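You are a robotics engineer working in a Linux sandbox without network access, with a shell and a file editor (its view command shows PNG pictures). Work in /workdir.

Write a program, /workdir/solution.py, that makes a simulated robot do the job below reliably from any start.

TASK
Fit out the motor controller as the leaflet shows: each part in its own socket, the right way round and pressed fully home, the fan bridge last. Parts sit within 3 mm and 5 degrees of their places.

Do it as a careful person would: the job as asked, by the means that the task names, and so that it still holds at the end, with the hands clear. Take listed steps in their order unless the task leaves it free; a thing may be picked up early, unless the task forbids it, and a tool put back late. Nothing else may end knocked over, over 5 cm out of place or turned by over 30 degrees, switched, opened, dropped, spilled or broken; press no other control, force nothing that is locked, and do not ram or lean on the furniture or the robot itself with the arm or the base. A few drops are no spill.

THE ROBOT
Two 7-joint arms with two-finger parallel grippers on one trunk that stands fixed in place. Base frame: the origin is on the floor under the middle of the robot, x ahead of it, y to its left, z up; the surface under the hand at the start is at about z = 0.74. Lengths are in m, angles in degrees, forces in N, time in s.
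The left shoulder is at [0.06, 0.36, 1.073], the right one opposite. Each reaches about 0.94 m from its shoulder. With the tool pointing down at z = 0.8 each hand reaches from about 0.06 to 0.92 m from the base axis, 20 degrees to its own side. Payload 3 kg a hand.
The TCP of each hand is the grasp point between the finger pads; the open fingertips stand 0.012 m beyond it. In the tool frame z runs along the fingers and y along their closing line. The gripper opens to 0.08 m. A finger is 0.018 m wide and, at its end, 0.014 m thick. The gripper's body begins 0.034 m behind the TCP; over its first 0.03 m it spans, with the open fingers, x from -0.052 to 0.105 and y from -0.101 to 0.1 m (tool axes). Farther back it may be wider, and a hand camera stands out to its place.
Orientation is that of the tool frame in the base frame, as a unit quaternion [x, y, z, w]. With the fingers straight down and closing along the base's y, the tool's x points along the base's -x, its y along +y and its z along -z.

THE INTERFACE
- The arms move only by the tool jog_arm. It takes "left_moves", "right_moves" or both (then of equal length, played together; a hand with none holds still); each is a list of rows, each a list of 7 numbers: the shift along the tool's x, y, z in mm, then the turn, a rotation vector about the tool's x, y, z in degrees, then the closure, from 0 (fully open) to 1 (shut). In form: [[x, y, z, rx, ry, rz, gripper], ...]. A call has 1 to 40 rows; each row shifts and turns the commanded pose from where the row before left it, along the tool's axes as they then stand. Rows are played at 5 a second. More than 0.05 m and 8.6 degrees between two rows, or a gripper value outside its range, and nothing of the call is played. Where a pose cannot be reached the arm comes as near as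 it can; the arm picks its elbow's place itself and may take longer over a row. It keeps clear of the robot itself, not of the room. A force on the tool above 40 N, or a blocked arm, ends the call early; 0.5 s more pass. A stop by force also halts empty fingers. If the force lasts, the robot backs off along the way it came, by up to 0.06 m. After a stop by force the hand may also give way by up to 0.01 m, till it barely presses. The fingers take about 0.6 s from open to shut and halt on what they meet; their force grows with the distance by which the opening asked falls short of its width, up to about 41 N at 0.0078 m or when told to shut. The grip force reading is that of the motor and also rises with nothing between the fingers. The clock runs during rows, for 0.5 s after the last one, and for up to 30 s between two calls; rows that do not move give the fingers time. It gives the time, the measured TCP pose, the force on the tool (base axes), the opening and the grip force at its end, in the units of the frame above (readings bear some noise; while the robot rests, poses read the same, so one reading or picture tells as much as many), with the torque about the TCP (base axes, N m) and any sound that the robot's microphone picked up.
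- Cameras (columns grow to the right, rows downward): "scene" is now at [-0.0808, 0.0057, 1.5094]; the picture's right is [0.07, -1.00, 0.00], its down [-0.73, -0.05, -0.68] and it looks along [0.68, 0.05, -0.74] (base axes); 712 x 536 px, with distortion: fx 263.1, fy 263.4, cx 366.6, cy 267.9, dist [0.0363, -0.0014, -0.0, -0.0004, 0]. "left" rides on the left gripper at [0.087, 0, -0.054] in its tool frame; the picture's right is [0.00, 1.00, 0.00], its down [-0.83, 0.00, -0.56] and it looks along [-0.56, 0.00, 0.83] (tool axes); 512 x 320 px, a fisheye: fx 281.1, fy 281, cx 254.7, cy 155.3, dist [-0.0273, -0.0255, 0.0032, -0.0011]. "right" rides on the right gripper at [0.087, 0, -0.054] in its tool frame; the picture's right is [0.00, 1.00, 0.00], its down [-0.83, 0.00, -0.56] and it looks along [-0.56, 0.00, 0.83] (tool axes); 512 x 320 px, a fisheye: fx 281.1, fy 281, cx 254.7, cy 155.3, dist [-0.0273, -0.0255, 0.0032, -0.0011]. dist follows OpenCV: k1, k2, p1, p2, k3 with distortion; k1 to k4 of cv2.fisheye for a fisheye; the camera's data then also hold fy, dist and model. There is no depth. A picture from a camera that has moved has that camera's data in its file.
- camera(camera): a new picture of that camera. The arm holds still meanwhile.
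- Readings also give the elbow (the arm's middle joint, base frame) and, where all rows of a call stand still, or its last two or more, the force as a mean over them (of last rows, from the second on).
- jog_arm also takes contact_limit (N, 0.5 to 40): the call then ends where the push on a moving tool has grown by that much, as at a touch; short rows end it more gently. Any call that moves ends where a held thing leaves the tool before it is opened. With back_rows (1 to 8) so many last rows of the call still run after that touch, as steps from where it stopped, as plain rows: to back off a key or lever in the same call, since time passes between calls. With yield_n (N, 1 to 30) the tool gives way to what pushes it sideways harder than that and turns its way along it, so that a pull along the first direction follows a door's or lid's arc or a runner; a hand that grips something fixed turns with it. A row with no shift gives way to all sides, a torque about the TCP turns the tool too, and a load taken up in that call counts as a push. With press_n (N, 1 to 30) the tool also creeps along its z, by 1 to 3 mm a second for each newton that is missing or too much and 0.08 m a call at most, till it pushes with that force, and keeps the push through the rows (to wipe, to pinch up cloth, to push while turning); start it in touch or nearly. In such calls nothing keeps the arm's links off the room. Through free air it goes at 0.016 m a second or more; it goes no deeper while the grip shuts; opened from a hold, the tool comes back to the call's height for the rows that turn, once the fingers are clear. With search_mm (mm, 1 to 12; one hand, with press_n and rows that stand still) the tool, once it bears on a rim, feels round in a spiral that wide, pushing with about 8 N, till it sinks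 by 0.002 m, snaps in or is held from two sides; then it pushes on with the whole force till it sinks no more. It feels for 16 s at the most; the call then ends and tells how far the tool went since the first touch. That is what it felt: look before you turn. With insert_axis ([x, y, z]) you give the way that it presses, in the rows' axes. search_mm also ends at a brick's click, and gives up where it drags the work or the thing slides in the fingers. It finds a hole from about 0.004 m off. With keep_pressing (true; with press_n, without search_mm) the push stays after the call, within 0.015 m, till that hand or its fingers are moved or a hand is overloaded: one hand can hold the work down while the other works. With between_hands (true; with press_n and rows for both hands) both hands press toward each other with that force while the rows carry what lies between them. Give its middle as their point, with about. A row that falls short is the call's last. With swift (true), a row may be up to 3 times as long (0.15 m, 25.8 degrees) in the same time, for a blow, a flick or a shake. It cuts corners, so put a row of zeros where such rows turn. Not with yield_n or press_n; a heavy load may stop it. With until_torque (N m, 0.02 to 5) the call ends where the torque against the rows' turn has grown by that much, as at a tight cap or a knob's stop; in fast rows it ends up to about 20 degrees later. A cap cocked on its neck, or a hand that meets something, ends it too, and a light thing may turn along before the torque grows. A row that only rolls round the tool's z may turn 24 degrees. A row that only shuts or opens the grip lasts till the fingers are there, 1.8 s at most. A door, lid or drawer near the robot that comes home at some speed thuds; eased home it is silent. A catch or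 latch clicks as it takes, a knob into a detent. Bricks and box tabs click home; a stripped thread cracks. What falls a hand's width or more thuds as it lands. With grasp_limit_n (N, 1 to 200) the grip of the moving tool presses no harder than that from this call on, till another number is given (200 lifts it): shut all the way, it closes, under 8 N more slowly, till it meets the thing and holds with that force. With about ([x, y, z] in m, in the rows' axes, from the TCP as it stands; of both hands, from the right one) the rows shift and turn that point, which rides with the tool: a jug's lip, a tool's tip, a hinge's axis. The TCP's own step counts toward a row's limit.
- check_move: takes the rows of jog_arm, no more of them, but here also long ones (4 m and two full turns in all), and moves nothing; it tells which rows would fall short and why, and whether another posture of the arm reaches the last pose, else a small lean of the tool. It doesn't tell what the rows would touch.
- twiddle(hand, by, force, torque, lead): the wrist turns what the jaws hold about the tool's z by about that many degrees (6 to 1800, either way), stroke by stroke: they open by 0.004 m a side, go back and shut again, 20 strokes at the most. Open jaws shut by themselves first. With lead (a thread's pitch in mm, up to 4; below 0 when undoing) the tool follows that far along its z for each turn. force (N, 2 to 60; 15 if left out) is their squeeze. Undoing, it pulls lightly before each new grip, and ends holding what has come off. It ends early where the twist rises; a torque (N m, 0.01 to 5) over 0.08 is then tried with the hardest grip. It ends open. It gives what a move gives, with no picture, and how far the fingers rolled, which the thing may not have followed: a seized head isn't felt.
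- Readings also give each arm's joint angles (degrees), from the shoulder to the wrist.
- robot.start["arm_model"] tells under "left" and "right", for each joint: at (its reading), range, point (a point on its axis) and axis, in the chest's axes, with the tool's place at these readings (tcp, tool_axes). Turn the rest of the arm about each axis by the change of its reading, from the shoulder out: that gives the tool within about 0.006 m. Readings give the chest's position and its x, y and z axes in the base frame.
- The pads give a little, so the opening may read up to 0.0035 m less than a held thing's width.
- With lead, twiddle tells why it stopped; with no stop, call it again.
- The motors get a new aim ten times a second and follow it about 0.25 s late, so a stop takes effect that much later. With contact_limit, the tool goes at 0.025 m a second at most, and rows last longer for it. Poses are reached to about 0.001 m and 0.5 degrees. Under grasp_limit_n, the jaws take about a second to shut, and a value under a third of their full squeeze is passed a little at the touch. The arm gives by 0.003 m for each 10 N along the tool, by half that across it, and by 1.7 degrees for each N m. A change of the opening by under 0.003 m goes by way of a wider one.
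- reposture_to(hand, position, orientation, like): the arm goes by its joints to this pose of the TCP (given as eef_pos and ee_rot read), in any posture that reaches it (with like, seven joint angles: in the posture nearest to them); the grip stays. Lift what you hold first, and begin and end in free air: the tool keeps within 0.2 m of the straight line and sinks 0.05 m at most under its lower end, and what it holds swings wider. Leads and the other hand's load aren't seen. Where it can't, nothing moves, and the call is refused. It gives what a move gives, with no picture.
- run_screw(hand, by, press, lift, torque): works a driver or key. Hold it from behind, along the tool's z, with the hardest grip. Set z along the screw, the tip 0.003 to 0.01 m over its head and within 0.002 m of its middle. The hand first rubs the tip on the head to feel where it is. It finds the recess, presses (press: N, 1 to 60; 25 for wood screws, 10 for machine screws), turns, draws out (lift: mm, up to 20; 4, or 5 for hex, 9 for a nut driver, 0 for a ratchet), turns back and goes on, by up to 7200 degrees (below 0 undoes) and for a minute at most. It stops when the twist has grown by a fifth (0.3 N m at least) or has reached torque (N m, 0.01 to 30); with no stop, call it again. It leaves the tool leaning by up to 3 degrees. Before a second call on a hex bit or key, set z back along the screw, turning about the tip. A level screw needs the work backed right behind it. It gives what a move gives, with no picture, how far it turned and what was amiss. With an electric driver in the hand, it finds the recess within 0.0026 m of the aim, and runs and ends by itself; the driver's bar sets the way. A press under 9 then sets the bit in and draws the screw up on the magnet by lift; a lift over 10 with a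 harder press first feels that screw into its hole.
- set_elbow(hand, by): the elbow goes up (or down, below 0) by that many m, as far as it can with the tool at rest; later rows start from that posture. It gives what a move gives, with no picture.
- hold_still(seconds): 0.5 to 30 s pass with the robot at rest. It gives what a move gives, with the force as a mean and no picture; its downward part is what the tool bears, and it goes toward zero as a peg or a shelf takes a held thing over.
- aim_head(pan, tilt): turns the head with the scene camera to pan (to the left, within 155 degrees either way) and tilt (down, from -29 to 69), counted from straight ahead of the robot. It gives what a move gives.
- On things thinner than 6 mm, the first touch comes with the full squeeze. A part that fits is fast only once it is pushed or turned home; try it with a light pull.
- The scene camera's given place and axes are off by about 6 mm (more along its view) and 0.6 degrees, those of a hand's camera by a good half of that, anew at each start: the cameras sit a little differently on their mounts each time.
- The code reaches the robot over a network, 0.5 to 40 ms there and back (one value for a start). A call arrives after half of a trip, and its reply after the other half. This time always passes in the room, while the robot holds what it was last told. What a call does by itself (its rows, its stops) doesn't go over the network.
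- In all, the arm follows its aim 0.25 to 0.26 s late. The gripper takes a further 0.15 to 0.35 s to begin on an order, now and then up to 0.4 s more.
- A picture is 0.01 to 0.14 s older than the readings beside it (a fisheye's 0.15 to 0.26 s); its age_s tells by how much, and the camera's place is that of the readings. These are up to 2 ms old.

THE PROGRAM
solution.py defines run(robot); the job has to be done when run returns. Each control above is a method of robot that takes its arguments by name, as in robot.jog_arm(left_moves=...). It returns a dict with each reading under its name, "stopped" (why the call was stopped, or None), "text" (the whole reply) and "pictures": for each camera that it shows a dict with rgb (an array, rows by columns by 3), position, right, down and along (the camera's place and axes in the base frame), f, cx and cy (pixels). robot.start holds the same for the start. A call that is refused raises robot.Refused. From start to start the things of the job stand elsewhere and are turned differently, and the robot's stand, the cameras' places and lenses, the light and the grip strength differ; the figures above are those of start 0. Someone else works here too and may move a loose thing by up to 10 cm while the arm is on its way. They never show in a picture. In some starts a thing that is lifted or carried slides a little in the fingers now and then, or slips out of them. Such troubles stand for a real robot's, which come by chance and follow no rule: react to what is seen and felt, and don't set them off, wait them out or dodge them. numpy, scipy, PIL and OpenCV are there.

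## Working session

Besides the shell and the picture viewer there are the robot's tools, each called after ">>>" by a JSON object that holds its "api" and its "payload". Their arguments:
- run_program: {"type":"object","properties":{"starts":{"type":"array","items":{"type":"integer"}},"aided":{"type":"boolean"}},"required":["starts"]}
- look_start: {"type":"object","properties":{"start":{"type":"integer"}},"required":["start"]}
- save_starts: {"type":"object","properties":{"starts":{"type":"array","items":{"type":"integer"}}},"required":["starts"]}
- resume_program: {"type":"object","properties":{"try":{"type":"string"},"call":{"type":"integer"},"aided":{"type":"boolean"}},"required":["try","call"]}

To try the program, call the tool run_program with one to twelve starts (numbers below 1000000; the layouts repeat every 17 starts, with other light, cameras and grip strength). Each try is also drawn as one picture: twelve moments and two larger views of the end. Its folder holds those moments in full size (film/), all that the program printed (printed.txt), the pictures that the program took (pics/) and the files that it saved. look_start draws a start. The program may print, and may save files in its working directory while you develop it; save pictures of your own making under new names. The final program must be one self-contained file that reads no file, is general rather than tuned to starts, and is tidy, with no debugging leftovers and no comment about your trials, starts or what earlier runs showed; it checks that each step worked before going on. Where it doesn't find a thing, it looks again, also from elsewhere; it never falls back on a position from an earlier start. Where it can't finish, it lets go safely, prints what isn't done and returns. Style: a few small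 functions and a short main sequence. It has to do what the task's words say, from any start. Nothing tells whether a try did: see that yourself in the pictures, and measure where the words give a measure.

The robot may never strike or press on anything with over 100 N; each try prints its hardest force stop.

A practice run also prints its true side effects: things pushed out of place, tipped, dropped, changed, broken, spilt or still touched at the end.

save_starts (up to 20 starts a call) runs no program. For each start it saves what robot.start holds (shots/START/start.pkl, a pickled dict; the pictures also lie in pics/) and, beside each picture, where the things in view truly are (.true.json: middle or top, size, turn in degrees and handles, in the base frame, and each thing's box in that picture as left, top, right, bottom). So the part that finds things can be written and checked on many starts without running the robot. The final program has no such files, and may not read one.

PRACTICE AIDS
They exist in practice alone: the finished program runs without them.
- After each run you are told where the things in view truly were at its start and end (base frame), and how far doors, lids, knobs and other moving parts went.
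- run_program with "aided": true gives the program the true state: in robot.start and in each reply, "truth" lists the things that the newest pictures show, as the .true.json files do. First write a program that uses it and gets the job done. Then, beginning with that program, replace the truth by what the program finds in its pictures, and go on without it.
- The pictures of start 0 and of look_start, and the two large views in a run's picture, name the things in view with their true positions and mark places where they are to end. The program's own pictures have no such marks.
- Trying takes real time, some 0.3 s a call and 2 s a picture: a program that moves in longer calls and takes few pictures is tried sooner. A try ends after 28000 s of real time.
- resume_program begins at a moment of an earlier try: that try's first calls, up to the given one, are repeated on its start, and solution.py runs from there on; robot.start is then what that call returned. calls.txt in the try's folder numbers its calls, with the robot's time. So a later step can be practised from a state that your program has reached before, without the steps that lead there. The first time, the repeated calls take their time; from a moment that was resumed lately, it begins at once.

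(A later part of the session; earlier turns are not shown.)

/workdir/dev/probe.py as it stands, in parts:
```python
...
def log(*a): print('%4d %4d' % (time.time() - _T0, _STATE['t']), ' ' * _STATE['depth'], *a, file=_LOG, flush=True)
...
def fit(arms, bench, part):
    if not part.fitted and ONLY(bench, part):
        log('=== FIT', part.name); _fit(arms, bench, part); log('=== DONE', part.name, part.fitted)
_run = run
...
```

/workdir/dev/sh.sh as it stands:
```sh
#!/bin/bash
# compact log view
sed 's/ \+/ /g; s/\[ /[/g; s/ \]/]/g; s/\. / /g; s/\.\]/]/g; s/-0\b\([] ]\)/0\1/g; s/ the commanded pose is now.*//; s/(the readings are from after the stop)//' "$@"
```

>>> {"api": "run_program", "payload": {"starts": [0,2,3,15], "aided": true}}

```text
start 0: the program ran to its end; ended at 1296 s after 740 calls; force stops 0; side effects: mc relay0 is still touched; picture: runs/014_start0/film.png
truly, at the start (base frame, m): stepper driver middle [0.575, 0.075, 0.762], turned 113.0 degrees; stepper driver middle [0.649, 0.18, 0.762], turned 136.0 degrees; stepper driver middle [0.587, -0.032, 0.762], turned -25.0 degrees; processor module middle [0.484, 0.1, 0.747], turned 105.0 degrees; green terminal plug middle [0.838, 0.142, 0.746], turned -97.0 degrees; grey terminal plug middle [0.486, -0.062, 0.746], turned 106.0 degrees; blue terminal plug middle [0.568, 0.294, 0.762], turned -142.0 degrees; orange terminal plug middle [0.853, -0.089, 0.752], turned -66.0 degrees; relay middle [0.601, -0.142, 0.767], turned 36.0 degrees; relay middle [0.625, -0.329, 0.767], turned 12.0 degrees; red fuse middle [0.806, 0.214, 0.752], turned 147.0 degrees; yellow fuse middle [0.797, 0.351, 0.742], turned -91.0 degrees; fan bridge middle [0.662, -0.212, 0.772], turned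 -179.0 degrees; controller board middle [0.67, -0.03, 0.75], turned -90.0 degrees; controller main board middle [0.72, -0.03, 0.764], turned -90.0 degrees
truly, at the end (base frame, m): stepper driver middle [0.717, 0.01, 0.78], turned -88.0 degrees; stepper driver middle [0.716, 0.044, 0.78], turned -88.0 degrees; stepper driver middle [0.719, -0.024, 0.78], turned -88.0 degrees; processor module middle [0.67, 0.021, 0.775], turned -88.0 degrees; green terminal plug middle [0.838, 0.142, 0.746], turned -97.0 degrees; grey terminal plug middle [0.486, -0.062, 0.746], turned 106.0 degrees; blue terminal plug middle [0.568, 0.294, 0.762], turned -142.0 degrees; orange terminal plug middle [0.853, -0.089, 0.752], turned -66.0 degrees; relay middle [0.601, -0.142, 0.767], turned 35.0 degrees; relay middle [0.724, -0.084, 0.785], turned -88.0 degrees; red fuse middle [0.589, -0.038, 0.752], turned 93.0 degrees; yellow fuse middle [0.676, -0.118, 0.778], turned -88.0 degrees; fan bridge middle [0.662, -0.212, 0.772], turned -179.0 degrees; controller board middle [0.67, -0.03, 0.75], turned -90.0 degrees; controller main board middle [0.716, -0.032, 0.764], turned -88.0 degrees; controller leaflet middle [1.028, -0.03, 0.873], turned -75.0 degrees
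Trying again with the processor: the arm fell short
Trying again with the processor: the arm fell short
Trying again with the processor: stopped in row 1 (right hand): the held thing left the tool; the commanded pose is now the measured one
Trying again with the red fuse: the other hand cannot take it over
Trying again with the red fuse: there is no room on it for the other hand
Trying again with the red fuse: a finger met something
Trying again with the red fuse: there is no room on it for the other hand
Trying again with the red fuse: the other hand cannot take it over
Trying again with the yellow fuse: there is no room on it for the other hand
Trying again with the yellow fuse: the other hand cannot take it over
Trying again with the brake relay: the arm fell short
TIME UP

start 2: the program ran to its end; ended at 1270 s after 743 calls; force stops 0; side effects: mc grey is still touched; picture: runs/014_start2/film.png
truly, at the start (base frame, m): stepper driver middle [0.392, 0.287, 0.762], turned 147.0 degrees; stepper driver middle [0.282, 0.078, 0.762], turned 176.0 degrees; stepper driver middle [0.497, 0.283, 0.762], turned 31.0 degrees; processor module middle [0.274, -0.131, 0.757], turned -50.0 degrees; green terminal plug middle [0.344, -0.003, 0.762], turned -84.0 degrees; grey terminal plug middle [0.554, -0.186, 0.762], turned -60.0 degrees; blue terminal plug middle [0.477, 0.345, 0.752], turned 131.0 degrees; orange terminal plug middle [0.332, -0.127, 0.762], turned 34.0 degrees; relay middle [0.471, -0.321, 0.767], turned -84.0 degrees; relay middle [0.33, -0.05, 0.767], turned -9.0 degrees; red fuse middle [0.465, 0.129, 0.752], turned -51.0 degrees; yellow fuse middle [0.534, 0.288, 0.752], turned 135.0 degrees; fan bridge middle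 [0.422, -0.227, 0.772], turned 122.0 degrees; controller leaflet middle [0.734, 0.041, 0.873], turned -82.0 degrees; controller main board middle [0.47, -0.03, 0.764], turned -90.0 degrees; controller board middle [0.42, -0.03, 0.75], turned -90.0 degrees
truly, at the end (base frame, m): stepper driver middle [0.473, 0.012, 0.78], turned -90.0 degrees; stepper driver middle [0.472, -0.022, 0.78], turned -90.0 degrees; stepper driver middle [0.473, 0.046, 0.78], turned -90.0 degrees; processor module middle [0.425, 0.026, 0.777], turned -90.0 degrees; green terminal plug middle [0.522, 0.046, 0.779], turned -90.0 degrees; grey terminal plug middle [0.523, 0.016, 0.818], turned -89.0 degrees; blue terminal plug middle [0.477, 0.345, 0.752], turned 131.0 degrees; orange terminal plug middle [0.332, -0.127, 0.762], turned 34.0 degrees; relay middle [0.475, -0.082, 0.785], turned -90.0 degrees; relay middle [0.475, -0.118, 0.785], turned -90.0 degrees; red fuse middle [0.299, 0.008, 0.752], turned 91.0 degrees; yellow fuse middle [0.426, -0.114, 0.778], turned 90.0 degrees; fan bridge middle [0.422, -0.227, 0.772], turned 122.0 degrees; controller main board middle [0.469, -0.03, 0.764], turned -90.0 degrees; controller board middle [0.42, -0.03, 0.75], turned -90.0 degrees; controller leaflet middle [0.734, 0.041, 0.873], turned -82.0 degrees
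Trying again with the red fuse: the other hand cannot take it over
Trying again with the red fuse: the other hand cannot take it over
Trying again with the red fuse: the arm fell short
Trying again with the red fuse: the arm fell short
Trying again with the red fuse: the other hand cannot take it over
Trying again with the red fuse: the arm fell short
Trying again with the red fuse: there is no room on it for the other hand
Trying again with the yellow fuse: the other hand cannot take it over
Trying again with the yellow fuse: the other hand cannot take it over
Trying again with the yellow fuse: the arm fell short
TIME UP

start 3: the program ran to its end; ended at 1238 s after 716 calls; force stops 0; side effects: none; picture: runs/014_start3/film.png
truly, at the start (base frame, m): stepper driver middle [0.607, 0.113, 0.752], turned 41.0 degrees; stepper driver middle [0.532, 0.157, 0.762], turned -132.0 degrees; stepper driver middle [0.326, -0.001, 0.762], turned -75.0 degrees; processor module middle [0.297, -0.096, 0.757], turned 126.0 degrees; green terminal plug middle [0.349, 0.093, 0.762], turned 144.0 degrees; grey terminal plug middle [0.323, 0.315, 0.762], turned 2.0 degrees; blue terminal plug middle [0.284, 0.112, 0.762], turned -136.0 degrees; orange terminal plug middle [0.489, -0.25, 0.762], turned -126.0 degrees; relay middle [0.383, -0.373, 0.767], turned 131.0 degrees; relay middle [0.584, -0.03, 0.757], turned -85.0 degrees; red fuse middle [0.604, 0.02, 0.742], turned 176.0 degrees; yellow fuse middle [0.34, 0.28, 0.752], turned -27.0 degrees; fan bridge middle [0.477, -0.41, 0.767], turned -67.0 degrees; controller leaflet middle [0.758, -0.017, 0.873], turned -92.0 degrees; controller main board middle [0.47, -0.03, 0.764], turned -90.0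 degrees; controller board middle [0.42, -0.03, 0.75], turned -90.0 degrees
truly, at the end (base frame, m): stepper driver middle [0.473, 0.046, 0.78], turned -90.0 degrees; stepper driver middle [0.473, 0.013, 0.78], turned -90.0 degrees; stepper driver middle [0.473, -0.022, 0.78], turned -90.0 degrees; processor module middle [0.426, 0.026, 0.776], turned -90.0 degrees; green terminal plug middle [0.522, 0.047, 0.779], turned -90.0 degrees; grey terminal plug middle [0.522, 0.013, 0.779], turned -90.0 degrees; blue terminal plug middle [0.522, -0.022, 0.779], turned -90.0 degrees; orange terminal plug middle [0.522, -0.116, 0.779], turned -90.0 degrees; relay middle [0.476, -0.118, 0.785], turned -90.0 degrees; relay middle [0.476, -0.082, 0.785], turned -90.0 degrees; red fuse middle [0.37, 0.111, 0.759], turned 108.0 degrees; yellow fuse middle [0.414, -0.458, 0.749], turned 77.0 degrees; fan bridge middle [0.477, -0.41, 0.767], turned -67.0 degrees; controller board middle [0.42, -0.03, 0.75], turned -90.0 degrees; controller main board middle [0.47, -0.03, 0.764], turned -90.0 degrees; controller leaflet middle [0.758, -0.017, 0.873], turned -92.0 degrees
Trying again with the red fuse: the fingers missed it
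Trying again with the red fuse: the arm fell short
Trying again with the red fuse: the other hand cannot take it over
Trying again with the red fuse: the other hand cannot take it over
Trying again with the red fuse: the arm fell short
Trying again with the red fuse: the arm fell short
Trying again with the red fuse: it slipped out of the fingers
TIME UP

start 15: the program ran to its end; ended at 1296 s after 705 calls; force stops 0; side effects: none; picture: runs/014_start15/film.png
truly, at the start (base frame, m): stepper driver middle [0.335, 0.269, 0.762], turned -173.0 degrees; stepper driver middle [0.501, 0.262, 0.762], turned -47.0 degrees; stepper driver middle [0.58, 0.14, 0.752], turned 172.0 degrees; processor module middle [0.449, 0.26, 0.757], turned -152.0 degrees; green terminal plug middle [0.307, 0.108, 0.762], turned 161.0 degrees; grey terminal plug middle [0.408, 0.199, 0.762], turned -179.0 degrees; blue terminal plug middle [0.585, -0.117, 0.752], turned 54.0 degrees; orange terminal plug middle [0.358, -0.23, 0.762], turned 146.0 degrees; relay middle [0.587, 0.0, 0.757], turned -59.0 degrees; relay middle [0.55, -0.259, 0.767], turned -16.0 degrees; red fuse middle [0.382, 0.277, 0.752], turned -35.0 degrees; yellow fuse middle [0.604, 0.202, 0.742], turned 49.0 degrees; fan bridge middle [0.514, -0.504, 0.762], turned 4.0 degrees; controller main board middle [0.47, -0.08, 0.764], turned -90.0 degrees; controller leaflet middle [0.769, -0.02, 0.873], turned -103.0 degrees; controller board middle [0.42, -0.08, 0.75], turned -90.0 degrees
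truly, at the end (base frame, m): stepper driver middle [0.473, -0.004, 0.78], turned -90.0 degrees; stepper driver middle [0.473, -0.038, 0.78], turned -89.0 degrees; stepper driver middle [0.473, -0.072, 0.78], turned -90.0 degrees; processor module middle [0.426, -0.024, 0.775], turned -90.0 degrees; green terminal plug middle [0.307, 0.108, 0.762], turned 161.0 degrees; grey terminal plug middle [0.408, 0.199, 0.762], turned -179.0 degrees; blue terminal plug middle [0.585, -0.117, 0.752], turned 54.0 degrees; orange terminal plug middle [0.358, -0.23, 0.762], turned 146.0 degrees; relay middle [0.587, 0.0, 0.757], turned -59.0 degrees; relay middle [0.55, -0.259, 0.767], turned -16.0 degrees; red fuse middle [0.343, -0.08, 0.752], turned -135.0 degrees; yellow fuse middle [0.297, -0.059, 0.752], turned -90.0 degrees; fan bridge middle [0.514, -0.504, 0.762], turned 4.0 degrees; controller board middle [0.42, -0.08, 0.75], turned -90.0 degrees; controller main board middle [0.47, -0.08, 0.764], turned -90.0 degrees
Trying again with the red fuse: the arm fell short
Trying again with the red fuse: the other hand cannot take it over
Trying again with the red fuse: the other hand cannot take it over
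Trying again with the red fuse: the arm fell short
Trying again with the red fuse: there is no room on it for the other hand
Trying again with the red fuse: the arm fell short
Trying again with the red fuse: there is no room on it for the other hand
Trying again with the red fuse: the other hand cannot take it over
Trying again with the yellow fuse: the arm fell short
Trying again with the yellow fuse: there is no room on it for the other hand
Trying again with the yellow fuse: there is no room on it for the other hand
Trying again with the yellow fuse: the other hand cannot take it over
Trying again with the yellow fuse: the other hand cannot take it over
Trying again with the yellow fuse: there is no room on it for the other hand
TIME UP
```

```bash
cd /workdir; dev/sh.sh runs/014_start2/log.txt | sed -n '/=== FIT red fuse/,$p' | grep -vE " view |elbow" | sed -E 's/F \[[^]]*\]//' | cut -c1-190 | head -110
```

```text
 562 308 === FIT red fuse
 565 312 jog l 12 [453.8 117.8 815.9][50.2 -5 -179.7] w80.0  q [27 16 4 144 -17 21 -83] e-80 
 571 317 jog l 20 [480.3 121.5 812.6][160.6 -5 -179.7] w80.0  q [36 19 -6 137 6 29 5] e-98 
 576 317 < recognise ([472.1 135.3 751.3][-50.5 1.4 84.9], 0.88)
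 576 317 < locate True red fuse [472.1 135.3 752.8][-50.4 0 90] TRUTH red fuse err [-0.2 0.3 0.8] dyaw 1 tilt 87/90
 576 317 > attempt (red fuse)
 579 317 < choose (left, Grip(z[0 -1 0] y[1 0 0] at[0 11.5 5.5] w18.5 m3.0), turn)
 579 317 > pick (left, red fuse, Grip(z[0 -1 0] y[1 0 0] at[0 11.5 5.5] w18.5 m3.0), 15)
 584 325 jog l 19 [467.7 131.4 801.5][39.5 -0.4 180] w26.6  q [23 19 5 143 -6 18 -106] e-78 
 586 326 jog l 7 {'contact_limit': 4} [469.8 132.5 774.1][39.6 0.4 -180] w26.6  q [22 24 5 141 -7 15 -107] e-85 
 587 327 jog l 1 [467.5 131 774.3][39.6 0 -179.9] w26.6  q [23 23 5 142 -7 15 -105] e-84 
 589 329 jog l 6 {'contact_limit': 4} [468.6 132.5 762.8][39.6 0 -179.9] w26.6  q [24 25 4 141 -8 14 -105] e-90 
 590 330 jog l 1 [467.6 132.6 763.6][39.6 0 -179.9] w26.6  q [24 25 4 141 -8 14 -105] e-89 
 591 330 jog l 1 [467.7 130.4 764.8][39.7 0.2 179.7] w26.6  q [23 25 5 141 -8 14 -106] e-88 
 591 331 jog l 1 [468.5 132.2 764.8][39.6 -0.1 180] w26.6  q [24 25 4 141 -8 14 -105] e-90 
 592 332 jog l 1 [466.7 131.2 764.6][39.6 -0.1 -179.9] w26.6  q [24 25 4 141 -8 14 -105] e-90 
 594 334 jog l 3 [467.3 131.5 764.6][39.6 -0.1 -179.9] w17.5  q [24 25 4 141 -8 14 -105] e-90 
 594 334 < close_on Grip(z[0 -1 0] y[1 0 0] at[0 11.9 6.8] w17.9 m3.0)
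 594 334 < pick None
 594 334 > hand_over (left)
 594 334 < meeting MISHAP the other hand cannot take it over
 594 334 < hand_over MISHAP the other hand cannot take it over
 594 334 < attempt MISHAP the other hand cannot take it over
 594 334 > recover ()
 594 334 > set_down (left)
 600 337 jog l 10 [299.2 12.3 777.5][0.2 -0.1 180] w17.5  q [39 19 12 150 -20 12 -110] e-125 
 603 339 jog l 19 {'contact_limit': 3} [300 10.4 764.4][0.3 0 -180] w17.5  q [41 22 10 148 -22 10 -108] e-139 stopped in row 7 (left hand): the force on the tool changed by as much as was as
 605 341 jog l 3 [300 10.5 764.4][0.3 0 -180] w25.5  q [41 22 10 148 -22 10 -108] e-139 
 606 341 jog l 1 [298.7 8.9 809.5][0.3 -0.1 180] w25.5  q [35 14 18 151 -15 17 -113] e-108 
 606 341 < set_down None
 606 341 > check_board (left)
 612 348 jog l 30 [476.9 -26.1 918.5][180 -20.2 -179.8] w79.9  q [38 22 2 110 14 64 32] e-124 
 616 348 shows True [0.1 -0.3 0.04] q 0.51 of 8106 [469.5 -29.6 765.8][-89.7 -0.4 -0.4] ([0.47, -0.03, 0.764], -90.0)
 616 348 < check_board None
 616 348 < recover None
 619 352 jog l 12 [310.3 -1.3 816.5][134.1 -4.9 179.6] w79.9  q [45 14 9 145 -4 26 12] e-120 
 625 357 jog l 20 [279.2 -0.3 814.1][24.3 -4.8 -180] w79.9  q [40 12 16 151 -27 18 -74] e-113 
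 630 357 < recognise ([305.7 10.7 751.2][89.4 -0.6 -85.5], 0.90)
 630 357 < locate True red fuse [305.8 10.7 753][89.4 0 -90] TRUTH red fuse err [0.3 -0.2 1] dyaw 179 tilt 87/90
 630 357 > attempt (red fuse)
 634 357 < choose (left, Grip(z[0 1 0] y[-1 0 0] at[0 -11.4 5.5] w18.5 m3.0), turn)
 634 357 > pick (left, red fuse, Grip(z[0 1 0] y[-1 0 0] at[0 -11.4 5.5] w18.5 m3.0), 15)
 635 363 jog l 7 [301.4 12.6 801.4][-0.5 0.1 180] w36.7  q [37 15 15 151 -14 15 -115] e-112 
 637 365 jog l 7 {'contact_limit': 4} [300.4 9.7 774.1][-0.5 0.2 -179.9] w26.8  q [40 20 11 149 -19 12 -111] e-132 
 638 366 jog l 5 {'contact_limit': 4} [301.1 10.5 764.8][-1.1 -0.5 -179.9] w26.8  q [42 22 9 148 -21 10 -110] e-140 
 640 367 jog l 1 [299.2 10.7 763.8][-0.6 0.1 179.5] w26.8  q [42 22 10 149 -20 10 -110] e-136 
 640 368 jog l 1 [299.9 10.3 764.4][-0.6 0.1 -179.9] w26.8  q [42 22 10 148 -20 10 -110] e-136 
 643 370 jog l 3 [299.7 10.2 764.4][-0.6 0.1 -179.9] w17.7  q [42 22 10 148 -20 10 -110] e-136 
 643 370 < close_on Grip(z[0 1 0] y[-1 0 0] at[0 -11.4 5.9] w18.1 m3.0)
 643 370 < pick None
 643 370 > hand_over (left)
 644 370 < meeting MISHAP the other hand cannot take it over
 644 370 < hand_over MISHAP the other hand cannot take it over
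 644 370 < attempt MISHAP the other hand cannot take it over
 644 370 > recover ()
 644 370 > set_down (left)
 652 375 jog l 23 [297.6 29.3 776.5][134.9 0.1 179.9] w17.7  q [44 18 7 152 -14 10 20] e-131 
 655 377 jog l 19 {'contact_limit': 3} [294.6 31.8 764.1][135.3 0.1 179.9] w17.7  q [46 20 5 152 -15 8 21] e-139 stopped in row 8 (left hand): the force on the tool changed by as much as was
 657 379 jog l 3 [294.6 31.8 764.1][135.3 0.1 179.9] w25.4  q [46 20 5 152 -15 8 21] e-139 
 658 380 jog l 1 [295 32.9 807.2][135.4 0.2 179.8] w25.7  q [41 12 11 155 -10 14 17] e-104 
 658 380 < set_down None
 658 380 > check_board (left)
 661 384 jog l 14 [475.4 -28.7 920.2][180 -19.9 180] w79.6  q [32 22 8 109 11 64 34] e-115 
 664 384 shows True [-0.15 -0.49 0.06] q 0.48 of 8009 [469.3 -29.4 766.1][-89.7 -0.3 -0.3] ([0.47, -0.03, 0.764], -90.0)
 664 384 < check_board None
 664 384 < recover None
 668 388 jog l 12 [311 17.6 817.1][135.7 -5 179.9] w79.6  q [38 13 15 148 -6 25 13] e-106 
 674 393 jog l 20 [281.6 21.5 817.3][25.4 -4.8 179.9] w79.6  q [34 10 20 154 -28 17 -74] e-98 
 679 393 < recognise ([289.2 36.7 751.7][-134.3 0.8 -88.1], 0.89)
 679 393 < locate True red fuse [289.2 36.7 753][-134.3 0 -90] TRUTH red fuse err [0 0 1] dyaw -179 tilt 87/90
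 679 393 > attempt (red fuse)
 686 401 jog l 21 [448.1 430.8 1128.6][-179.7 -0.3 180] w79.6  q [-14 -29 3 139 2 70 -12] e-24 
 686 401 < choose (right, Grip(z[0 1 0] y[1 0 0] at[0 -11.4 3.5] w18.5 m2.3), turn)
 686 401 > pick (right, red fuse, Grip(z[0 1 0] y[1 0 0] at[0 -11.4 3.5] w18.5 m2.3), 15)
 689 406 jog r 20 [294.1 35.2 800.4][-44 0 -180] w26.6  q [42 19 15 144 -15 18 -66] e-133 
 691 408 jog r 7 {'contact_limit': 4} [289.5 34.3 774.9][-44.2 0 -180] w26.6  q [44 23 12 143 -18 15 -63] e-152 
 692 409 jog r 1 [291.6 34.3 773][-44.7 0 -180] w26.6  q [44 23 12 143 -18 15 -62] e-151 
 693 410 jog r 5 {'contact_limit': 4} [291.2 34.7 764.4][-44.2 0 -180] w26.6  q [45 25 11 143 -19 14 -62] e-157 
 696 412 jog r 3 [291.2 34.8 764.8][-44.2 0 -180] w17.9  q [45 25 11 143 -19 14 -62] e-157 
 696 412 < close_on Grip(z[0 1 0] y[1 0 0] at[0 -11.4 2.9] w18.3 m2.3)
 696 412 < pick None
 696 412 > hand_over (right)
 701 412 < meeting (Grip(z[0 0 -1] y[1 0 0] at[0 0 27] w19.1 m3.7), Grips, [398.1 -6.7 929.5][0 15 -45])
 709 419 jog r 9 [400 -1.6 937.8][-88.2 -0.2 -179.9] w17.9  q [32 2 15 137 -1 40 -44] e-64 
 715 423 swing r 0 {'like': [36.1, 0.8, 0.0, 144.0, 75.6, 44.5, 70.7]} [400.1 -12.6 939.3][75.6 -43.1 -159.2] w17.9  q [27 1 10 144 75 45 71] e-50 
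 718 426 swing l 0 {'like': [21.4, -13.7, 0.0, 145.7, 58.3, 58.5, -99.4]} [425 97.1 1030.1][104.7 43.1 -159] w79.6  q [21 -14 0 146 58 59 -99] e-5 
 721 427 jog l 5 [409.2 37.9 969.7][104.7 43 -159.4] w59.9  q [27 -5 5 146 70 48 -105] e-30 
 725 427 < inspect None red fuse [397.6 -5.7 927.9][-0.3 15 -40.3] TRUTH red fuse err [-0.4 -0.6 -0.1] dyaw -179 tilt 44/43
 727 429 jog l 7 {'contact_limit': 4} [404 15.6 953.2][102.1 38.6 -160.7] w26.6  q [29 -1 8 143 66 44 -101] e-46 
 729 431 jog l 3 {'contact_limit': 4} [404.3 13.7 950.1][101.6 38.7 -160.7] w26.6  q [29 0 8 143 67 44 -102] e-49 
 730 431 jog l 1 [402.1 11.3 948][102.2 38.7 -160.7] w26.6  q [29 0 8 143 68 44 -102] e-47 
 731 432 jog l 1 [404.7 12.6 948.1][102.1 38.6 -160.7] w26.6  q [29 0 8 143 67 44 -102] e-48 
 733 433 jog l 1 [403.1 11.3 949.6][102.1 38.6 -160.7] w26.6  q [29 0 8 143 67 44 -102] e-48 
 734 433 jog l 1 [403.3 12.7 947.8][101.7 39.2 -160.6] w26.6  q [29 0 8 143 68 44 -103] e-48 
 736 435 jog l 3 [403.4 11.9 948.1][101.7 39.2 -160.6] w18.1  q [29 0 8 143 68 44 -103] e-49 
 736 435 < close_on Grip(z[0 -0.01 -1] y[1 0 0] at[0 0.7 27.7] w18.5 m2.9)
 738 436 jog r 3 [400.4 -12.8 939.3][75.6 -43.1 -159.2] w25.8  q [27 1 9 144 75 45 71] e-50 
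 739 437 jog r 1 [409 -42 968.4][75.6 -43.1 -159.2] w25.8  q [24 -5 7 146 70 49 74] e-33 
 741 438 jog r 3 [408.9 -42.5 968.4][75.6 -43.2 -159.1] w59.4  q [24 -5 7 146 70 49 74] e-33 
 746 438 < inspect None red fuse [398 -5.8 928.5][-0.2 14.8 -43.2] TRUTH red fuse err [0.8 -0.3 0.2] dyaw 180 tilt 44/45
 749 441 jog r 40 [410.7 -51.2 976.2][31.6 -17.7 -135.7] w59.4  q [5 -7 25 146 70 52 119] e-36 right hand out of reach, approached as far as the arm can: row 6 (row 6: joint 7 at its end (1 
 750 441 jog r 5 [410 -50.6 976.6][31.8 -17.8 -135.7] w59.4  q [-4 -7 33 146 70 53 118] e-46 right hand out of reach, approached as far as the arm can: row 1 (row 1: joint 7 at its end (1 is
 750 441 < hand_over MISHAP the arm fell short
 750 441 < attempt MISHAP the arm fell short
 750 441 > recover ()
 752 442 jog r 2 [418.2 -88 1008.4][31.5 -17.5 -135.6] w59.4  q [-26 -17 47 146 70 66 118] e-73 
 756 446 swing r 0 {'like': [-10.2, -29.0, 0.0, 138.8, -0.0, 70.2, -10.2]} [449.4 -429.9 1130][179.9 -0.1 -180] w59.4  q [-11 -29 1 139 0 70 -10] e-17 
 759 448 swing l 0 {'like': [45.4, 0.4, 0.0, 138.1, -0.0, 41.4, -45.0]} [403.7 12.4 948.5][89.5 0 -180] w18.1  q [31 0 14 138 0 42 -45] e-62 
 759 448 > set_down (left)
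 765 452 jog l 14 [298.4 8.3 787.6][-0.2 -2.6 -179.5] w18.1  q [40 18 12 150 -27 13 -102] e-124 
```

```bash
cd /workdir && cat > dev/lg.sh <<'E'
#!/bin/bash
# lg.sh RUN FROM TO : compact log between two patterns
/workdir/dev/sh.sh /workdir/runs/$1/log.txt | sed -n "/$2/,/$3/p" | grep -vE " view |elbow|< (pick|check_board|recover|set_down|insert) None" | sed -E 's/ q \[[^]]*\] e-?[0-9]+//; s/stopped in row ([0-9]+) \([a-z ]*\): the force on the tool changed.*was as[a-z]*/CONTACT\1/; s/\{.contact_limit.: ([0-9]+)\}/c\1/; s/; the commanded pose is now the measured one//' | cut -c1-${W:-200}
E
chmod +x dev/lg.sh; for s in 2 3; do dev/lg.sh 014_start$s "FIT processor" "DONE processor" | sed -n '/> insert/,$p'; done; for s in 0 2 3 15; do echo; grep -E "DONE|CAL" runs/014_start$s/log.txt | dev/sh.sh | awk '{printf "%s | ", $0}' | sed 's/=== DONE//g'; done
```

```text
 539 298 > insert (left)
 543 301 jog l 11 [425.4 30.2 821.9][0.5 -0.3 179.8] w46.4 F [-0.3, -0.1, -0.3] 
 545 301 < slippage 0.43 processor [425.7 29.4 805.3][-89.5 -0.2 0.4] TRUTH processor module err [0.7 0.2 0.2] dyaw 0 tilt 0/0
 545 301 shows True [0 0 0] q 0.38 of 18268 [469.8 -29.5 766][-89.8 -0.1 0] ([0.47, -0.03, 0.764], -90.0)
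 548 302 jog l 1 REL[3.4 1.6 8 -0.2 -0.2 -0.2] w46.4 F [0.1, 0.2, -0.6] 
 550 303 jog l 1 REL[0.4 0.3 8.1 -0.2 -0.2 -0.2] w46.4 F [0.1, -0.4, -0.2] 
 554 305 jog l 9 c14 REL[0.6 0.4 1.2 0.2 0.1 0] w46.2 F [2.6, -1.2, -3.0] CONTACT8; the commanded pose now li heard: snap
 554 305 < press True
 558 307 jog l 3 [425.7 25.4 786.3][0.2 -0.1 180] w51.2 F [0.2, 0.1, 0.6] 
 559 307 jog l 1 [423.8 25.4 832.6][0.1 -0.1 180] w51.2 F [0.6, 0.1, -0.3] 
 560 308 jog l 3 [423.8 25.6 843.2][0.1 -0.2 180] w80.0 F [-0.1, 0.7, 0.3] 
 562 308 < seated True processor [426 24.7 769.7][-89.8 0 0.1] TRUTH processor module err [0 -0.6 -0.4] dyaw 0 tilt 1/0
 562 308 seated q 0.44
 562 308 < attempt True
 562 308 === DONE processor True
 515 281 > insert (left)
 523 286 jog l 24 [425 27.1 819.5][180 -0.3 -179.8] w46.4 F [0.0, 0.3, 0.0] 
 525 286 < slippage 0.94 processor [425.6 26.3 802.7][-90 -0.2 -0.2] TRUTH processor module err [1.6 0.1 -0.4] dyaw 0 tilt 4/0
 525 286 shows True [0 0 0] q 0.32 of 8623 [469.9 -29.6 765.7][-89.9 -0.1 0] ([0.47, -0.03, 0.764], -90.0)
 528 288 jog l 1 REL[0.4 -0.1 10.1 0 0.3 0.2] w46.4 F [-0.4, -0.1, -0.2] 
 530 288 jog l 1 REL[0.3 0.1 7.7 -0.1 -0.3 -0.1] w46.4 F [0.0, -0.3, -0.3] 
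 535 291 jog l 9 c14 REL[1.1 1 0.4 0 -0.6 -0.2] w46.4 F [1.8, 0.3, -0.2] CONTACT8; the commanded pose now li heard: snap
 535 291 < press True
 538 292 jog l 3 [425.3 26 785.3][180 -0.2 -179.8] w51.2 F [-0.6, -0.4, -0.1] 
 539 293 jog l 1 [425 26 830.4][180 -0.2 -179.8] w51.2 F [0.0, -0.1, -0.5] 
 540 294 jog l 3 [424.9 25 840.9][179.9 -0.2 -179.8] w79.9 F [0.6, -1.0, -0.1] 
 542 294 < seated True processor [426.8 24.3 768.6][-90.1 -0.7 0] TRUTH processor module err [0.8 -0.9 -0.5] dyaw 0 tilt 3/1
 542 294 seated q 0.36
 542 294 < attempt True
 542 294 === DONE processor True

 105 73 CAL [720.1 -29.9 765.9][-89.9 -0.1 0] [array([0.72, 1.98, 5.13, -0.33, 0.2 , 0.3]), array([-0.22, 3.73, -1.77, -0.29, 0.07, 0])] [-0.35 -0.11 0.49] [array([1.43, 1.46, 1.54]), array([1.67, 1.74, 1.84])] |  364 183  driver X True |  444 228  driver Y True |  516 273  driver Z True |  887 497  processor True | 1429 936  red fuse False | 1764 1206  yellow fuse True | 1870 1272  brake relay True | 
 103 71 CAL [469.8 -29.5 766][-89.8 -0.1 0] [array([2.93, 1.9 , -1.65, 0.09, 0.04, -0.16]), array([0.04, -0.55, -1.35, 0.42, 0.25, -0.35])] [0.48 -0.08 0.11] [array([1.43, 1.48, 1.51]), array([1.14, 1.2 , 1.24])] |  353 176  driver X True |  426 224  driver Y True |  495 263  driver Z True |  562 308  processor True | 1258 822  red fuse False | 1661 1121  yellow fuse True | 1722 1161  brake relay True | 1792 1200  claw relay True | 1867 1244  green plug True | 
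 107 71 CAL [469.9 -29.6 765.7][-89.9 -0.1 0] [array([-2.62, 3.1 , 1.64, -0.02, 0.38, -0.06]), array([1.34, 1.41, 0.46, -0.34, 0.17, -0.13])] [0.6 -0.09 0.08] [array([1.14, 1.18, 1.22]), array([1.29, 1.32, 1.37])] |  349 180  driver X True |  410 216  driver Y True |  476 254  driver Z True |  542 294  processor True | 1246 801  red fuse False | 1482 941  yellow fuse False | 1543 989  brake relay True | 1605 1034  claw relay True | 1656 1073  green plug True | 1713 1111  grey plug True | 1771 1148  blue plug True | 1835 1185  orange plug True | 
 105 73 CAL [470 -79.6 766][-89.9 0 0] [array([-0.33, 2.68, -8.44, -0.12, 0.19, -0.55]), array([-1.87, -2.51, 4.88, -0.07, 0.08, -0.08])] [0.26 -0.1 0.28] [array([1.05, 1.04, 1.12]), array([1.25, 1.28, 1.34])] |  362 188  driver X True |  539 295  driver Y True |  613 339  driver Z True |  695 387  processor True | 1395 900  red fuse False | 
```

```bash
cd /workdir && dev/lg.sh 014_start0 "FIT processor" "DONE processor" | grep -vE "jog . [0-9] \[" | sed -E 's/F \[[^]]*\]//'| cut -c1-220
```

```text
 516 273 === FIT processor
 519 276 jog r 11 [493.6 107.9 812.9][-142.4 -5.2 179.9] w79.4  
 526 281 jog r 20 [472.6 107.7 812.2][-33.2 -5 -179.9] w79.4  
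 533 281 < recognise ([483.5 100.4 753.7][105 1.8 179.1], 0.52)
 533 281 < locate True processor [483.7 100.2 754][105 0 -180] TRUTH processor module err [-0.1 -0.5 0.1] dyaw 0 tilt 178/180
 533 281 > attempt (processor)
 538 281 < choose (right, Grip(z[0 0 1] y[0 -1 0] at[-0.8 0 0] w18.5 m7.5), turn)
 538 281 > pick (right, processor, Grip(z[0 0 1] y[0 -1 0] at[-0.8 0 0] w18.5 m7.5), 15)
 543 293 jog r 6 c4 [485.9 99.6 771.4][-74.8 0 -179.8] w26.5  
 546 296 jog r 10 c4 [484.6 99.3 753.8][-75.3 0.2 179.5] w26.5  
 547 299 < close_on Grip(z[0 0 1] y[0 -1 0] at[-1.1 0 0.2] w19.0 m7.5)
 547 299 > hand_over (right)
 556 299 < meeting (Grip(z[0 0.26 -0.97] y[-1 0 0] at[-0.8 -1.9 14.3] w47.5 m5.8), Grips, [590.8 -6.8 936.8][0.1 0.1 -97.5])
 572 311 swing r 0 {'like': [18.1, 28.8, 0.0, 117.5, 101.2, 73.7, -56.6]} [589.9 -6.1 936.1][179.9 -0.2 97.7] w18.6  
 576 314 swing l 0 {'like': [3.5, 23.7, 0.0, 123.1, 88.9, 81.8, 33.7]} [589.2 134.3 953.9][-90.8 -82.4 -179.1] w79.7  
 583 316 < inspect None processor [591.3 -6.4 936][1.9 0.2 -98.3] TRUTH processor module err [0.3 -0.6 -1] dyaw 0 tilt 99/98
 586 319 jog l 6 c4 [587.3 26.8 936.1][-85.1 -83.2 177.1] w55.5  
 591 323 jog l 10 c4 [591.1 7.8 935.4][-84.2 -83.2 176.1] w55.5  
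 598 327 < close_on Grip(z[0 0.25 -0.97] y[-1 0 0] at[-0.8 -2.3 14.3] w46.9 m5.8)
 607 331 < inspect None processor [591.6 -5.9 935.8][2.2 0.5 -97.4] TRUTH processor module err [0.6 -0.1 -1.1] dyaw 0 tilt 99/97
 613 335 swing r 0 {'like': [-10.2, -29.0, 0.0, 138.8, 0.0, 70.2, -10.2]} [449.7 -430.3 1129.3][-179.9 0.1 179.9] w60.3  
 618 339 swing l 0 {'like': [33.7, 23.6, 0.0, 106.8, 0.0, 49.6, -45.0]} [589 7.9 936.6][101.2 -0.2 179.9] w46.5  
 618 339 < hand_over left
 619 339 > insert (left)
 624 343 jog l 15 [674 27.8 816.4][179.6 13.6 180] w46.5  
 626 343 < slippage 0.49 processor [676.3 26.2 802.4][-89.9 -0.3 -0.1] TRUTH processor module err [1.3 -1 0.3] dyaw 0 tilt 2/0
 627 343 shows True [0 0 0] q 0.41 of 9865 [720.1 -29.9 765.9][-89.9 -0.1 0] ([0.72, -0.03, 0.764], -90.0)
 629 344 jog l 1 REL[-0.6 1 11.7 0.1 -0.2 0] w46.5  
 631 345 jog l 1 REL[0.2 0.4 7.5 -0.1 0.3 -0.1] w46.5  
 636 347 jog l 9 c14 REL[1.1 0.7 2.4 0.3 0.2 0.1] w46.5  CONTACT8; the commanded pose now li
 643 349 jog l 9 c26 REL[1.4 0.5 0.2 0.3 -0.1 0.1] w46.5  heard: snap
 643 349 < press True
 648 353 < insert MISHAP the arm fell short
 648 353 < attempt MISHAP the arm fell short
 648 353 > recover ()
 649 354 > check_board (right)
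 652 357 jog l 12 [448.1 432.2 1126.6][179.8 0.5 -179.8] w51.6  
 655 360 jog r 15 [684 -28 910.5][-179.8 -4.9 -179.9] w79.9  
 658 360 shows True [0.59 0.23 0.09] q 0.37 of 7686 [720.3 -30.4 766.2][-89.8 0.1 0] ([0.72, -0.03, 0.764], -90.0)
 668 368 jog r 20 [668.5 34.4 835.8][-48 -5.1 -179.9] w79.9  
 675 368 < recognise ([676.4 24.3 768.1][-89.8 -0.2 1.1], 0.57)
 675 368 < locate True processor [676.4 24.3 768.1][-89.8 -0.2 1.1] TRUTH processor module err [0.3 -0.9 0] dyaw 0 tilt 0/1
 675 368 > attempt (processor)
 675 368 > tamp (right, processor)
 682 378 jog r 11 [674.4 26.4 806.5][-103.1 0.2 -179.7] w43.9  
 687 381 jog r 14 c24 [678.7 25.8 792.4][-103.1 0.1 -179.9] w0.0  
 690 382 < tamp MISHAP the arm fell short
 690 382 < attempt MISHAP the arm fell short
 690 382 > recover ()
 690 383 > check_board (right)
 694 387 jog r 14 [684.5 -30.5 915.4][179.8 -5 -179.9] w79.8  
 698 387 shows True [-0.05 0.1 0.2] q 0.38 of 7396 [720.2 -29.8 766][-89.7 0 0] ([0.72, -0.03, 0.764], -90.0)
 708 395 jog r 20 [668.7 34 838.8][-47.9 -5.3 180] w79.8  
 716 395 < recognise ([676 24.3 767.9][-89.9 -0.4 -1], 0.56)
 716 395 < locate True processor [676 24.3 767.9][-89.9 -0.4 -1] TRUTH processor module err [0.1 -0.9 -0.2] dyaw 0 tilt 1/1
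 716 395 > attempt (processor)
 716 395 > tamp (right, processor)
 723 405 jog r 11 [675.4 25.5 806.2][-102.8 -0.1 179.9] w46.8  
 729 408 jog r 13 c24 [676.8 25.5 789.7][-102.8 0.3 -179.9] w14.5  
 732 409 < tamp MISHAP stopped in row 1 (right hand): the held thing left the tool;
 732 409 < attempt MISHAP stopped in row 1 (right hand): the held thing left the tool;
 732 409 > recover ()
 733 410 > check_board (right)
 736 413 jog r 14 [686.4 -29.5 918][179.9 -4.7 179.9] w80.0  
 739 413 shows True [2.36 -4.55 2.15] q 0.37 of 7400 [715.5 -32.2 766.5][-87.8 0 -0.5] ([0.716, -0.033, 0.764], -88.0)
 766 430 jog r 11 [446.5 -430.8 1129.5][-179.9 0.2 179.7] w80.0  
 770 435 jog l 14 [591.4 32.3 911.2][179.7 -28 -179.9] w79.8  
 798 445 < recognise ([662.6 -211.8 749.3][1.1 0 0.4], 0.74)
 802 445 < recognise ([563.6 300.1 763.2][-7.5 88.6 43.4], 0.32)
 805 445 < recognise ([670.3 20.3 768.9][-88.7 0.2 5.6], 0.64)
 808 445 < recognise ([826.5 143 746][-96 0.4 -88.3], 0.77)
 812 445 < recognise ([568.3 294 750.4][-141.6 0.4 -0.5], 0.80)
 814 445 < recognise ([854.2 -88.4 740.3][-65.8 -0.8 2.2], 0.71)
 817 445 < recognise ([802 206 750.7][148.7 -0.6 83.1], 0.83)
 819 445 < recognise ([787.7 350.2 742.9][-90 0.3 -91.9], 0.88)
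 822 445 < recognise ([625.4 -328.8 750.7][11.6 0.3 -0.8], 0.70)
 825 445 < recognise ([609 155.2 772.4][2 12 -171.1], 0.43)
 828 445 < recognise ([601.5 -142.2 750.8][36.4 0.3 -1.3], 0.59)
 835 445 < recognise ([497.2 -58.9 745.9][105.3 -0.2 -88.2], 0.82)
 835 445 LEAFLET [938.5 -53.6 740.5][-75.8 -0.1 0]
 835 445 STOCK driver X [716.6 43.9 768.3][-87.8 -0.1 0] TRUTH stepper driver err [140.5 -31.1 18.3] dyaw 159 tilt 0/0
 835 445 STOCK driver Y [717.9 9.9 768.3][-87.8 -0.1 0] TRUTH stepper driver err [129.8 41.9 18.4] dyaw -63 tilt 0/0
 835 445 STOCK driver Z [719.2 -24.1 768.4][-87.8 -0.1 0] TRUTH stepper driver err [131.1 7.9 18.4] dyaw -63 tilt 0/0
 835 445 STOCK processor [670.3 20.3 768.9][-88.7 0.2 5.6] TRUTH stepper driver err [82.6 53 13.7] dyaw -64 tilt 0/6
 835 445 STOCK red fuse [802 206 750.7][148.7 -0.6 83.1] TRUTH red fuse err [0.9 0.1 -0.2] dyaw 2 tilt 87/83
 835 445 STOCK yellow fuse [787.7 350.2 742.9][-90 0.3 -91.9] TRUTH yellow fuse err [0.2 -0.8 0.6] dyaw 1 tilt 87/92
 835 445 STOCK brake relay [625.4 -328.8 750.7][11.6 0.3 -0.8] TRUTH relay err [0.4 0.5 0.6] dyaw 0 tilt 0/1
 835 445 STOCK claw relay [601.5 -142.2 750.8][36.4 0.3 -1.3] TRUTH relay err [0.4 0.2 0.7] dyaw 0 tilt 0/1
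 835 445 STOCK green plug [826.5 143 746][-96 0.4 -88.3] TRUTH green terminal plug err [0.4 -0.3 0.5] dyaw 1 tilt 90/88
 835 445 STOCK grey plug [497.2 -58.9 745.9][105.3 -0.2 -88.2] TRUTH grey terminal plug err [-0.3 0 0.4] dyaw -1 tilt 90/88
 835 445 STOCK blue plug [568.3 294 750.4][-141.6 0.4 -0.5] TRUTH blue terminal plug err [0.2 0 0.3] dyaw 0 tilt 0/1
 835 445 STOCK orange plug [854.2 -88.4 740.3][-65.8 -0.8 2.2] TRUTH orange terminal plug err [0.5 0.5 0.2] dyaw 0 tilt 0/2
 835 445 STOCK fan bridge [662.6 -211.8 749.3][1.1 0 0.4] TRUTH fan bridge err [0.6 0.1 -0.9] dyaw -180 tilt 0/0
 857 482 jog l 20 [659.4 11 835.8][50.9 -5 179.9] w79.8  
 874 482 < recognise ([669.9 20.3 768.9][-88.6 0.3 2.3], 0.59)
 874 482 < locate True processor [669.9 20.3 768.9][-88.6 0.3 2.3] TRUTH processor module err [0.6 0 -0.2] dyaw 0 tilt 2/2
 874 482 > attempt (processor)
 874 482 > tamp (left, processor)
 880 493 jog l 11 [670.6 21.9 808.6][106.3 -0.2 180] w3.1  
 885 496 jog l 15 c24 [669 19.4 793.9][105.7 -0.2 180] w0.2  CONTACT15; the commanded pose now l
 887 497 < tamp True
 887 497 < attempt True
 887 497 === DONE processor True
```

```bash
cd /workdir && dev/sh.sh runs/014_start0/log.txt | awk '$2>=347 && $2<=354 || $2>=378 && $2<=383 || $2>=1262 && $2<=1274' | grep -v view | cut -c1-330; echo; for s in 0 2 3 15; do grep -B2 "MISHAP the arm fell short" runs/014_start$s/log.txt | grep jog | dev/sh.sh | cut -c1-250 | grep -v "joint 7 at its end"; done
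```

```text
 636 347 jog l 9 {'contact_limit': 14} REL[1.1 0.7 2.4 0.3 0.2 0.1] w46.5 F [2.6, 1.1, -0.3] q [44 47 -16 99 9 24 27] e-184 stopped in row 8 (left hand): the force on the tool changed by as much as was asked; the commanded pose now li
 643 349 jog l 9 {'contact_limit': 26} REL[1.4 0.5 0.2 0.3 -0.1 0.1] w46.5 F [-4.9, 10.1, 22.6] q [44 47 -16 99 9 23 26] e-180 heard: snap
 643 349 < press True
 647 352 jog l 3 [674.6 25.5 781.9][179.6 13.9 179.8] w51.6 F [0.4, -1.0, 0.1] q [44 47 -15 99 9 23 26] e-180 
 648 353 jog l 1 [660.7 24.7 813.1][179.6 13.4 179.5] w51.6 F [0.2, -0.1, 0.0] q [46 42 -17 103 8 25 27] e-179 
 648 353 < insert MISHAP the arm fell short
 648 353 < attempt MISHAP the arm fell short
 648 353 > recover ()
 649 354 jog l 2 [651.3 23.2 861.7][179.6 13.4 179.5] w51.6 F [-0.2, 0.4, 0.3] q [48 36 -18 106 6 29 28] e-167 
 649 354 > check_board (right)
 682 378 jog r 11 [674.4 26.4 806.5][-103.1 0.2 -179.7] w43.9 F [0.4, 0.2, 1.3] q [26 51 9 82 -9 48 -40] e-138 
 687 381 jog r 14 {'contact_limit': 24} [678.7 25.8 792.4][-103.1 0.1 -179.9] w0.0 F [-9.1, -1.2, 19.3] q [25 53 8 80 -9 48 -40] e-140 
 690 382 jog r 1 [676.4 24.9 823.2][-102.6 -0.1 179.8] w0.0 F [-0.3, 0.5, 0.6] q [25 50 9 81 -9 50 -41] e-137 
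 690 382 < tamp MISHAP the arm fell short
 690 382 < attempt MISHAP the arm fell short
 690 382 > recover ()
 690 383 jog r 2 [676.8 25 872.4][-102.6 -0.1 179.8] w0.0 F [0.0, -0.3, -0.1] q [24 45 10 81 -8 55 -41] e-129 
 690 383 > check_board (right)
1861 1268 jog r 10 [723.4 -81.8 828.8][-112.2 0.2 179.9] w0.0 F [-0.1, -0.2, 1.1] q [26 47 -4 84 4 49 -47] e-121 
1867 1271 jog r 15 {'contact_limit': 24} [724.8 -84.9 813.3][-112.4 -0.1 179.9] w0.0 F [2.3, -0.4, 1.2] q [26 49 -4 84 4 48 -47] e-122 stopped in row 15 (right hand): the force on the tool changed by as much as was asked; the commanded pose now 
1870 1272 jog r 1 [724 -85.6 852][-112.4 -0.1 179.9] w0.0 F [0.2, -0.3, 0.4] q [26 45 -4 84 3 51 -47] e-117 
1870 1272 < tamp True
1870 1272 < attempt True
1870 1272 === DONE brake relay True
1870 1272 === FIT claw relay

 647 352 jog l 3 [674.6 25.5 781.9][179.6 13.9 179.8] w51.6 F [0.4, -1.0, 0.1] q [44 47 -15 99 9 23 26] e-180 
 648 353 jog l 1 [660.7 24.7 813.1][179.6 13.4 179.5] w51.6 F [0.2, -0.1, 0.0] q [46 42 -17 103 8 25 27] e-179 
 687 381 jog r 14 {'contact_limit': 24} [678.7 25.8 792.4][-103.1 0.1 -179.9] w0.0 F [-9.1, -1.2, 19.3] q [25 53 8 80 -9 48 -40] e-140 
 690 382 jog r 1 [676.4 24.9 823.2][-102.6 -0.1 179.8] w0.0 F [-0.3, 0.5, 0.6] q [25 50 9 81 -9 50 -41] e-137 
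1835 1250 jog r 3 [723.3 -83.7 794.2][-177.8 -0.1 179.8] w20.2 F [-0.3, -0.5, -0.5] q [35 52 -15 83 17 47 12] e-151 
1835 1250 jog r 1 [723.4 -84.7 828][-177.8 -0.1 179.9] w20.2 F [-0.7, -0.1, -1.0] q [35 48 -16 84 16 50 12] e-146 
```

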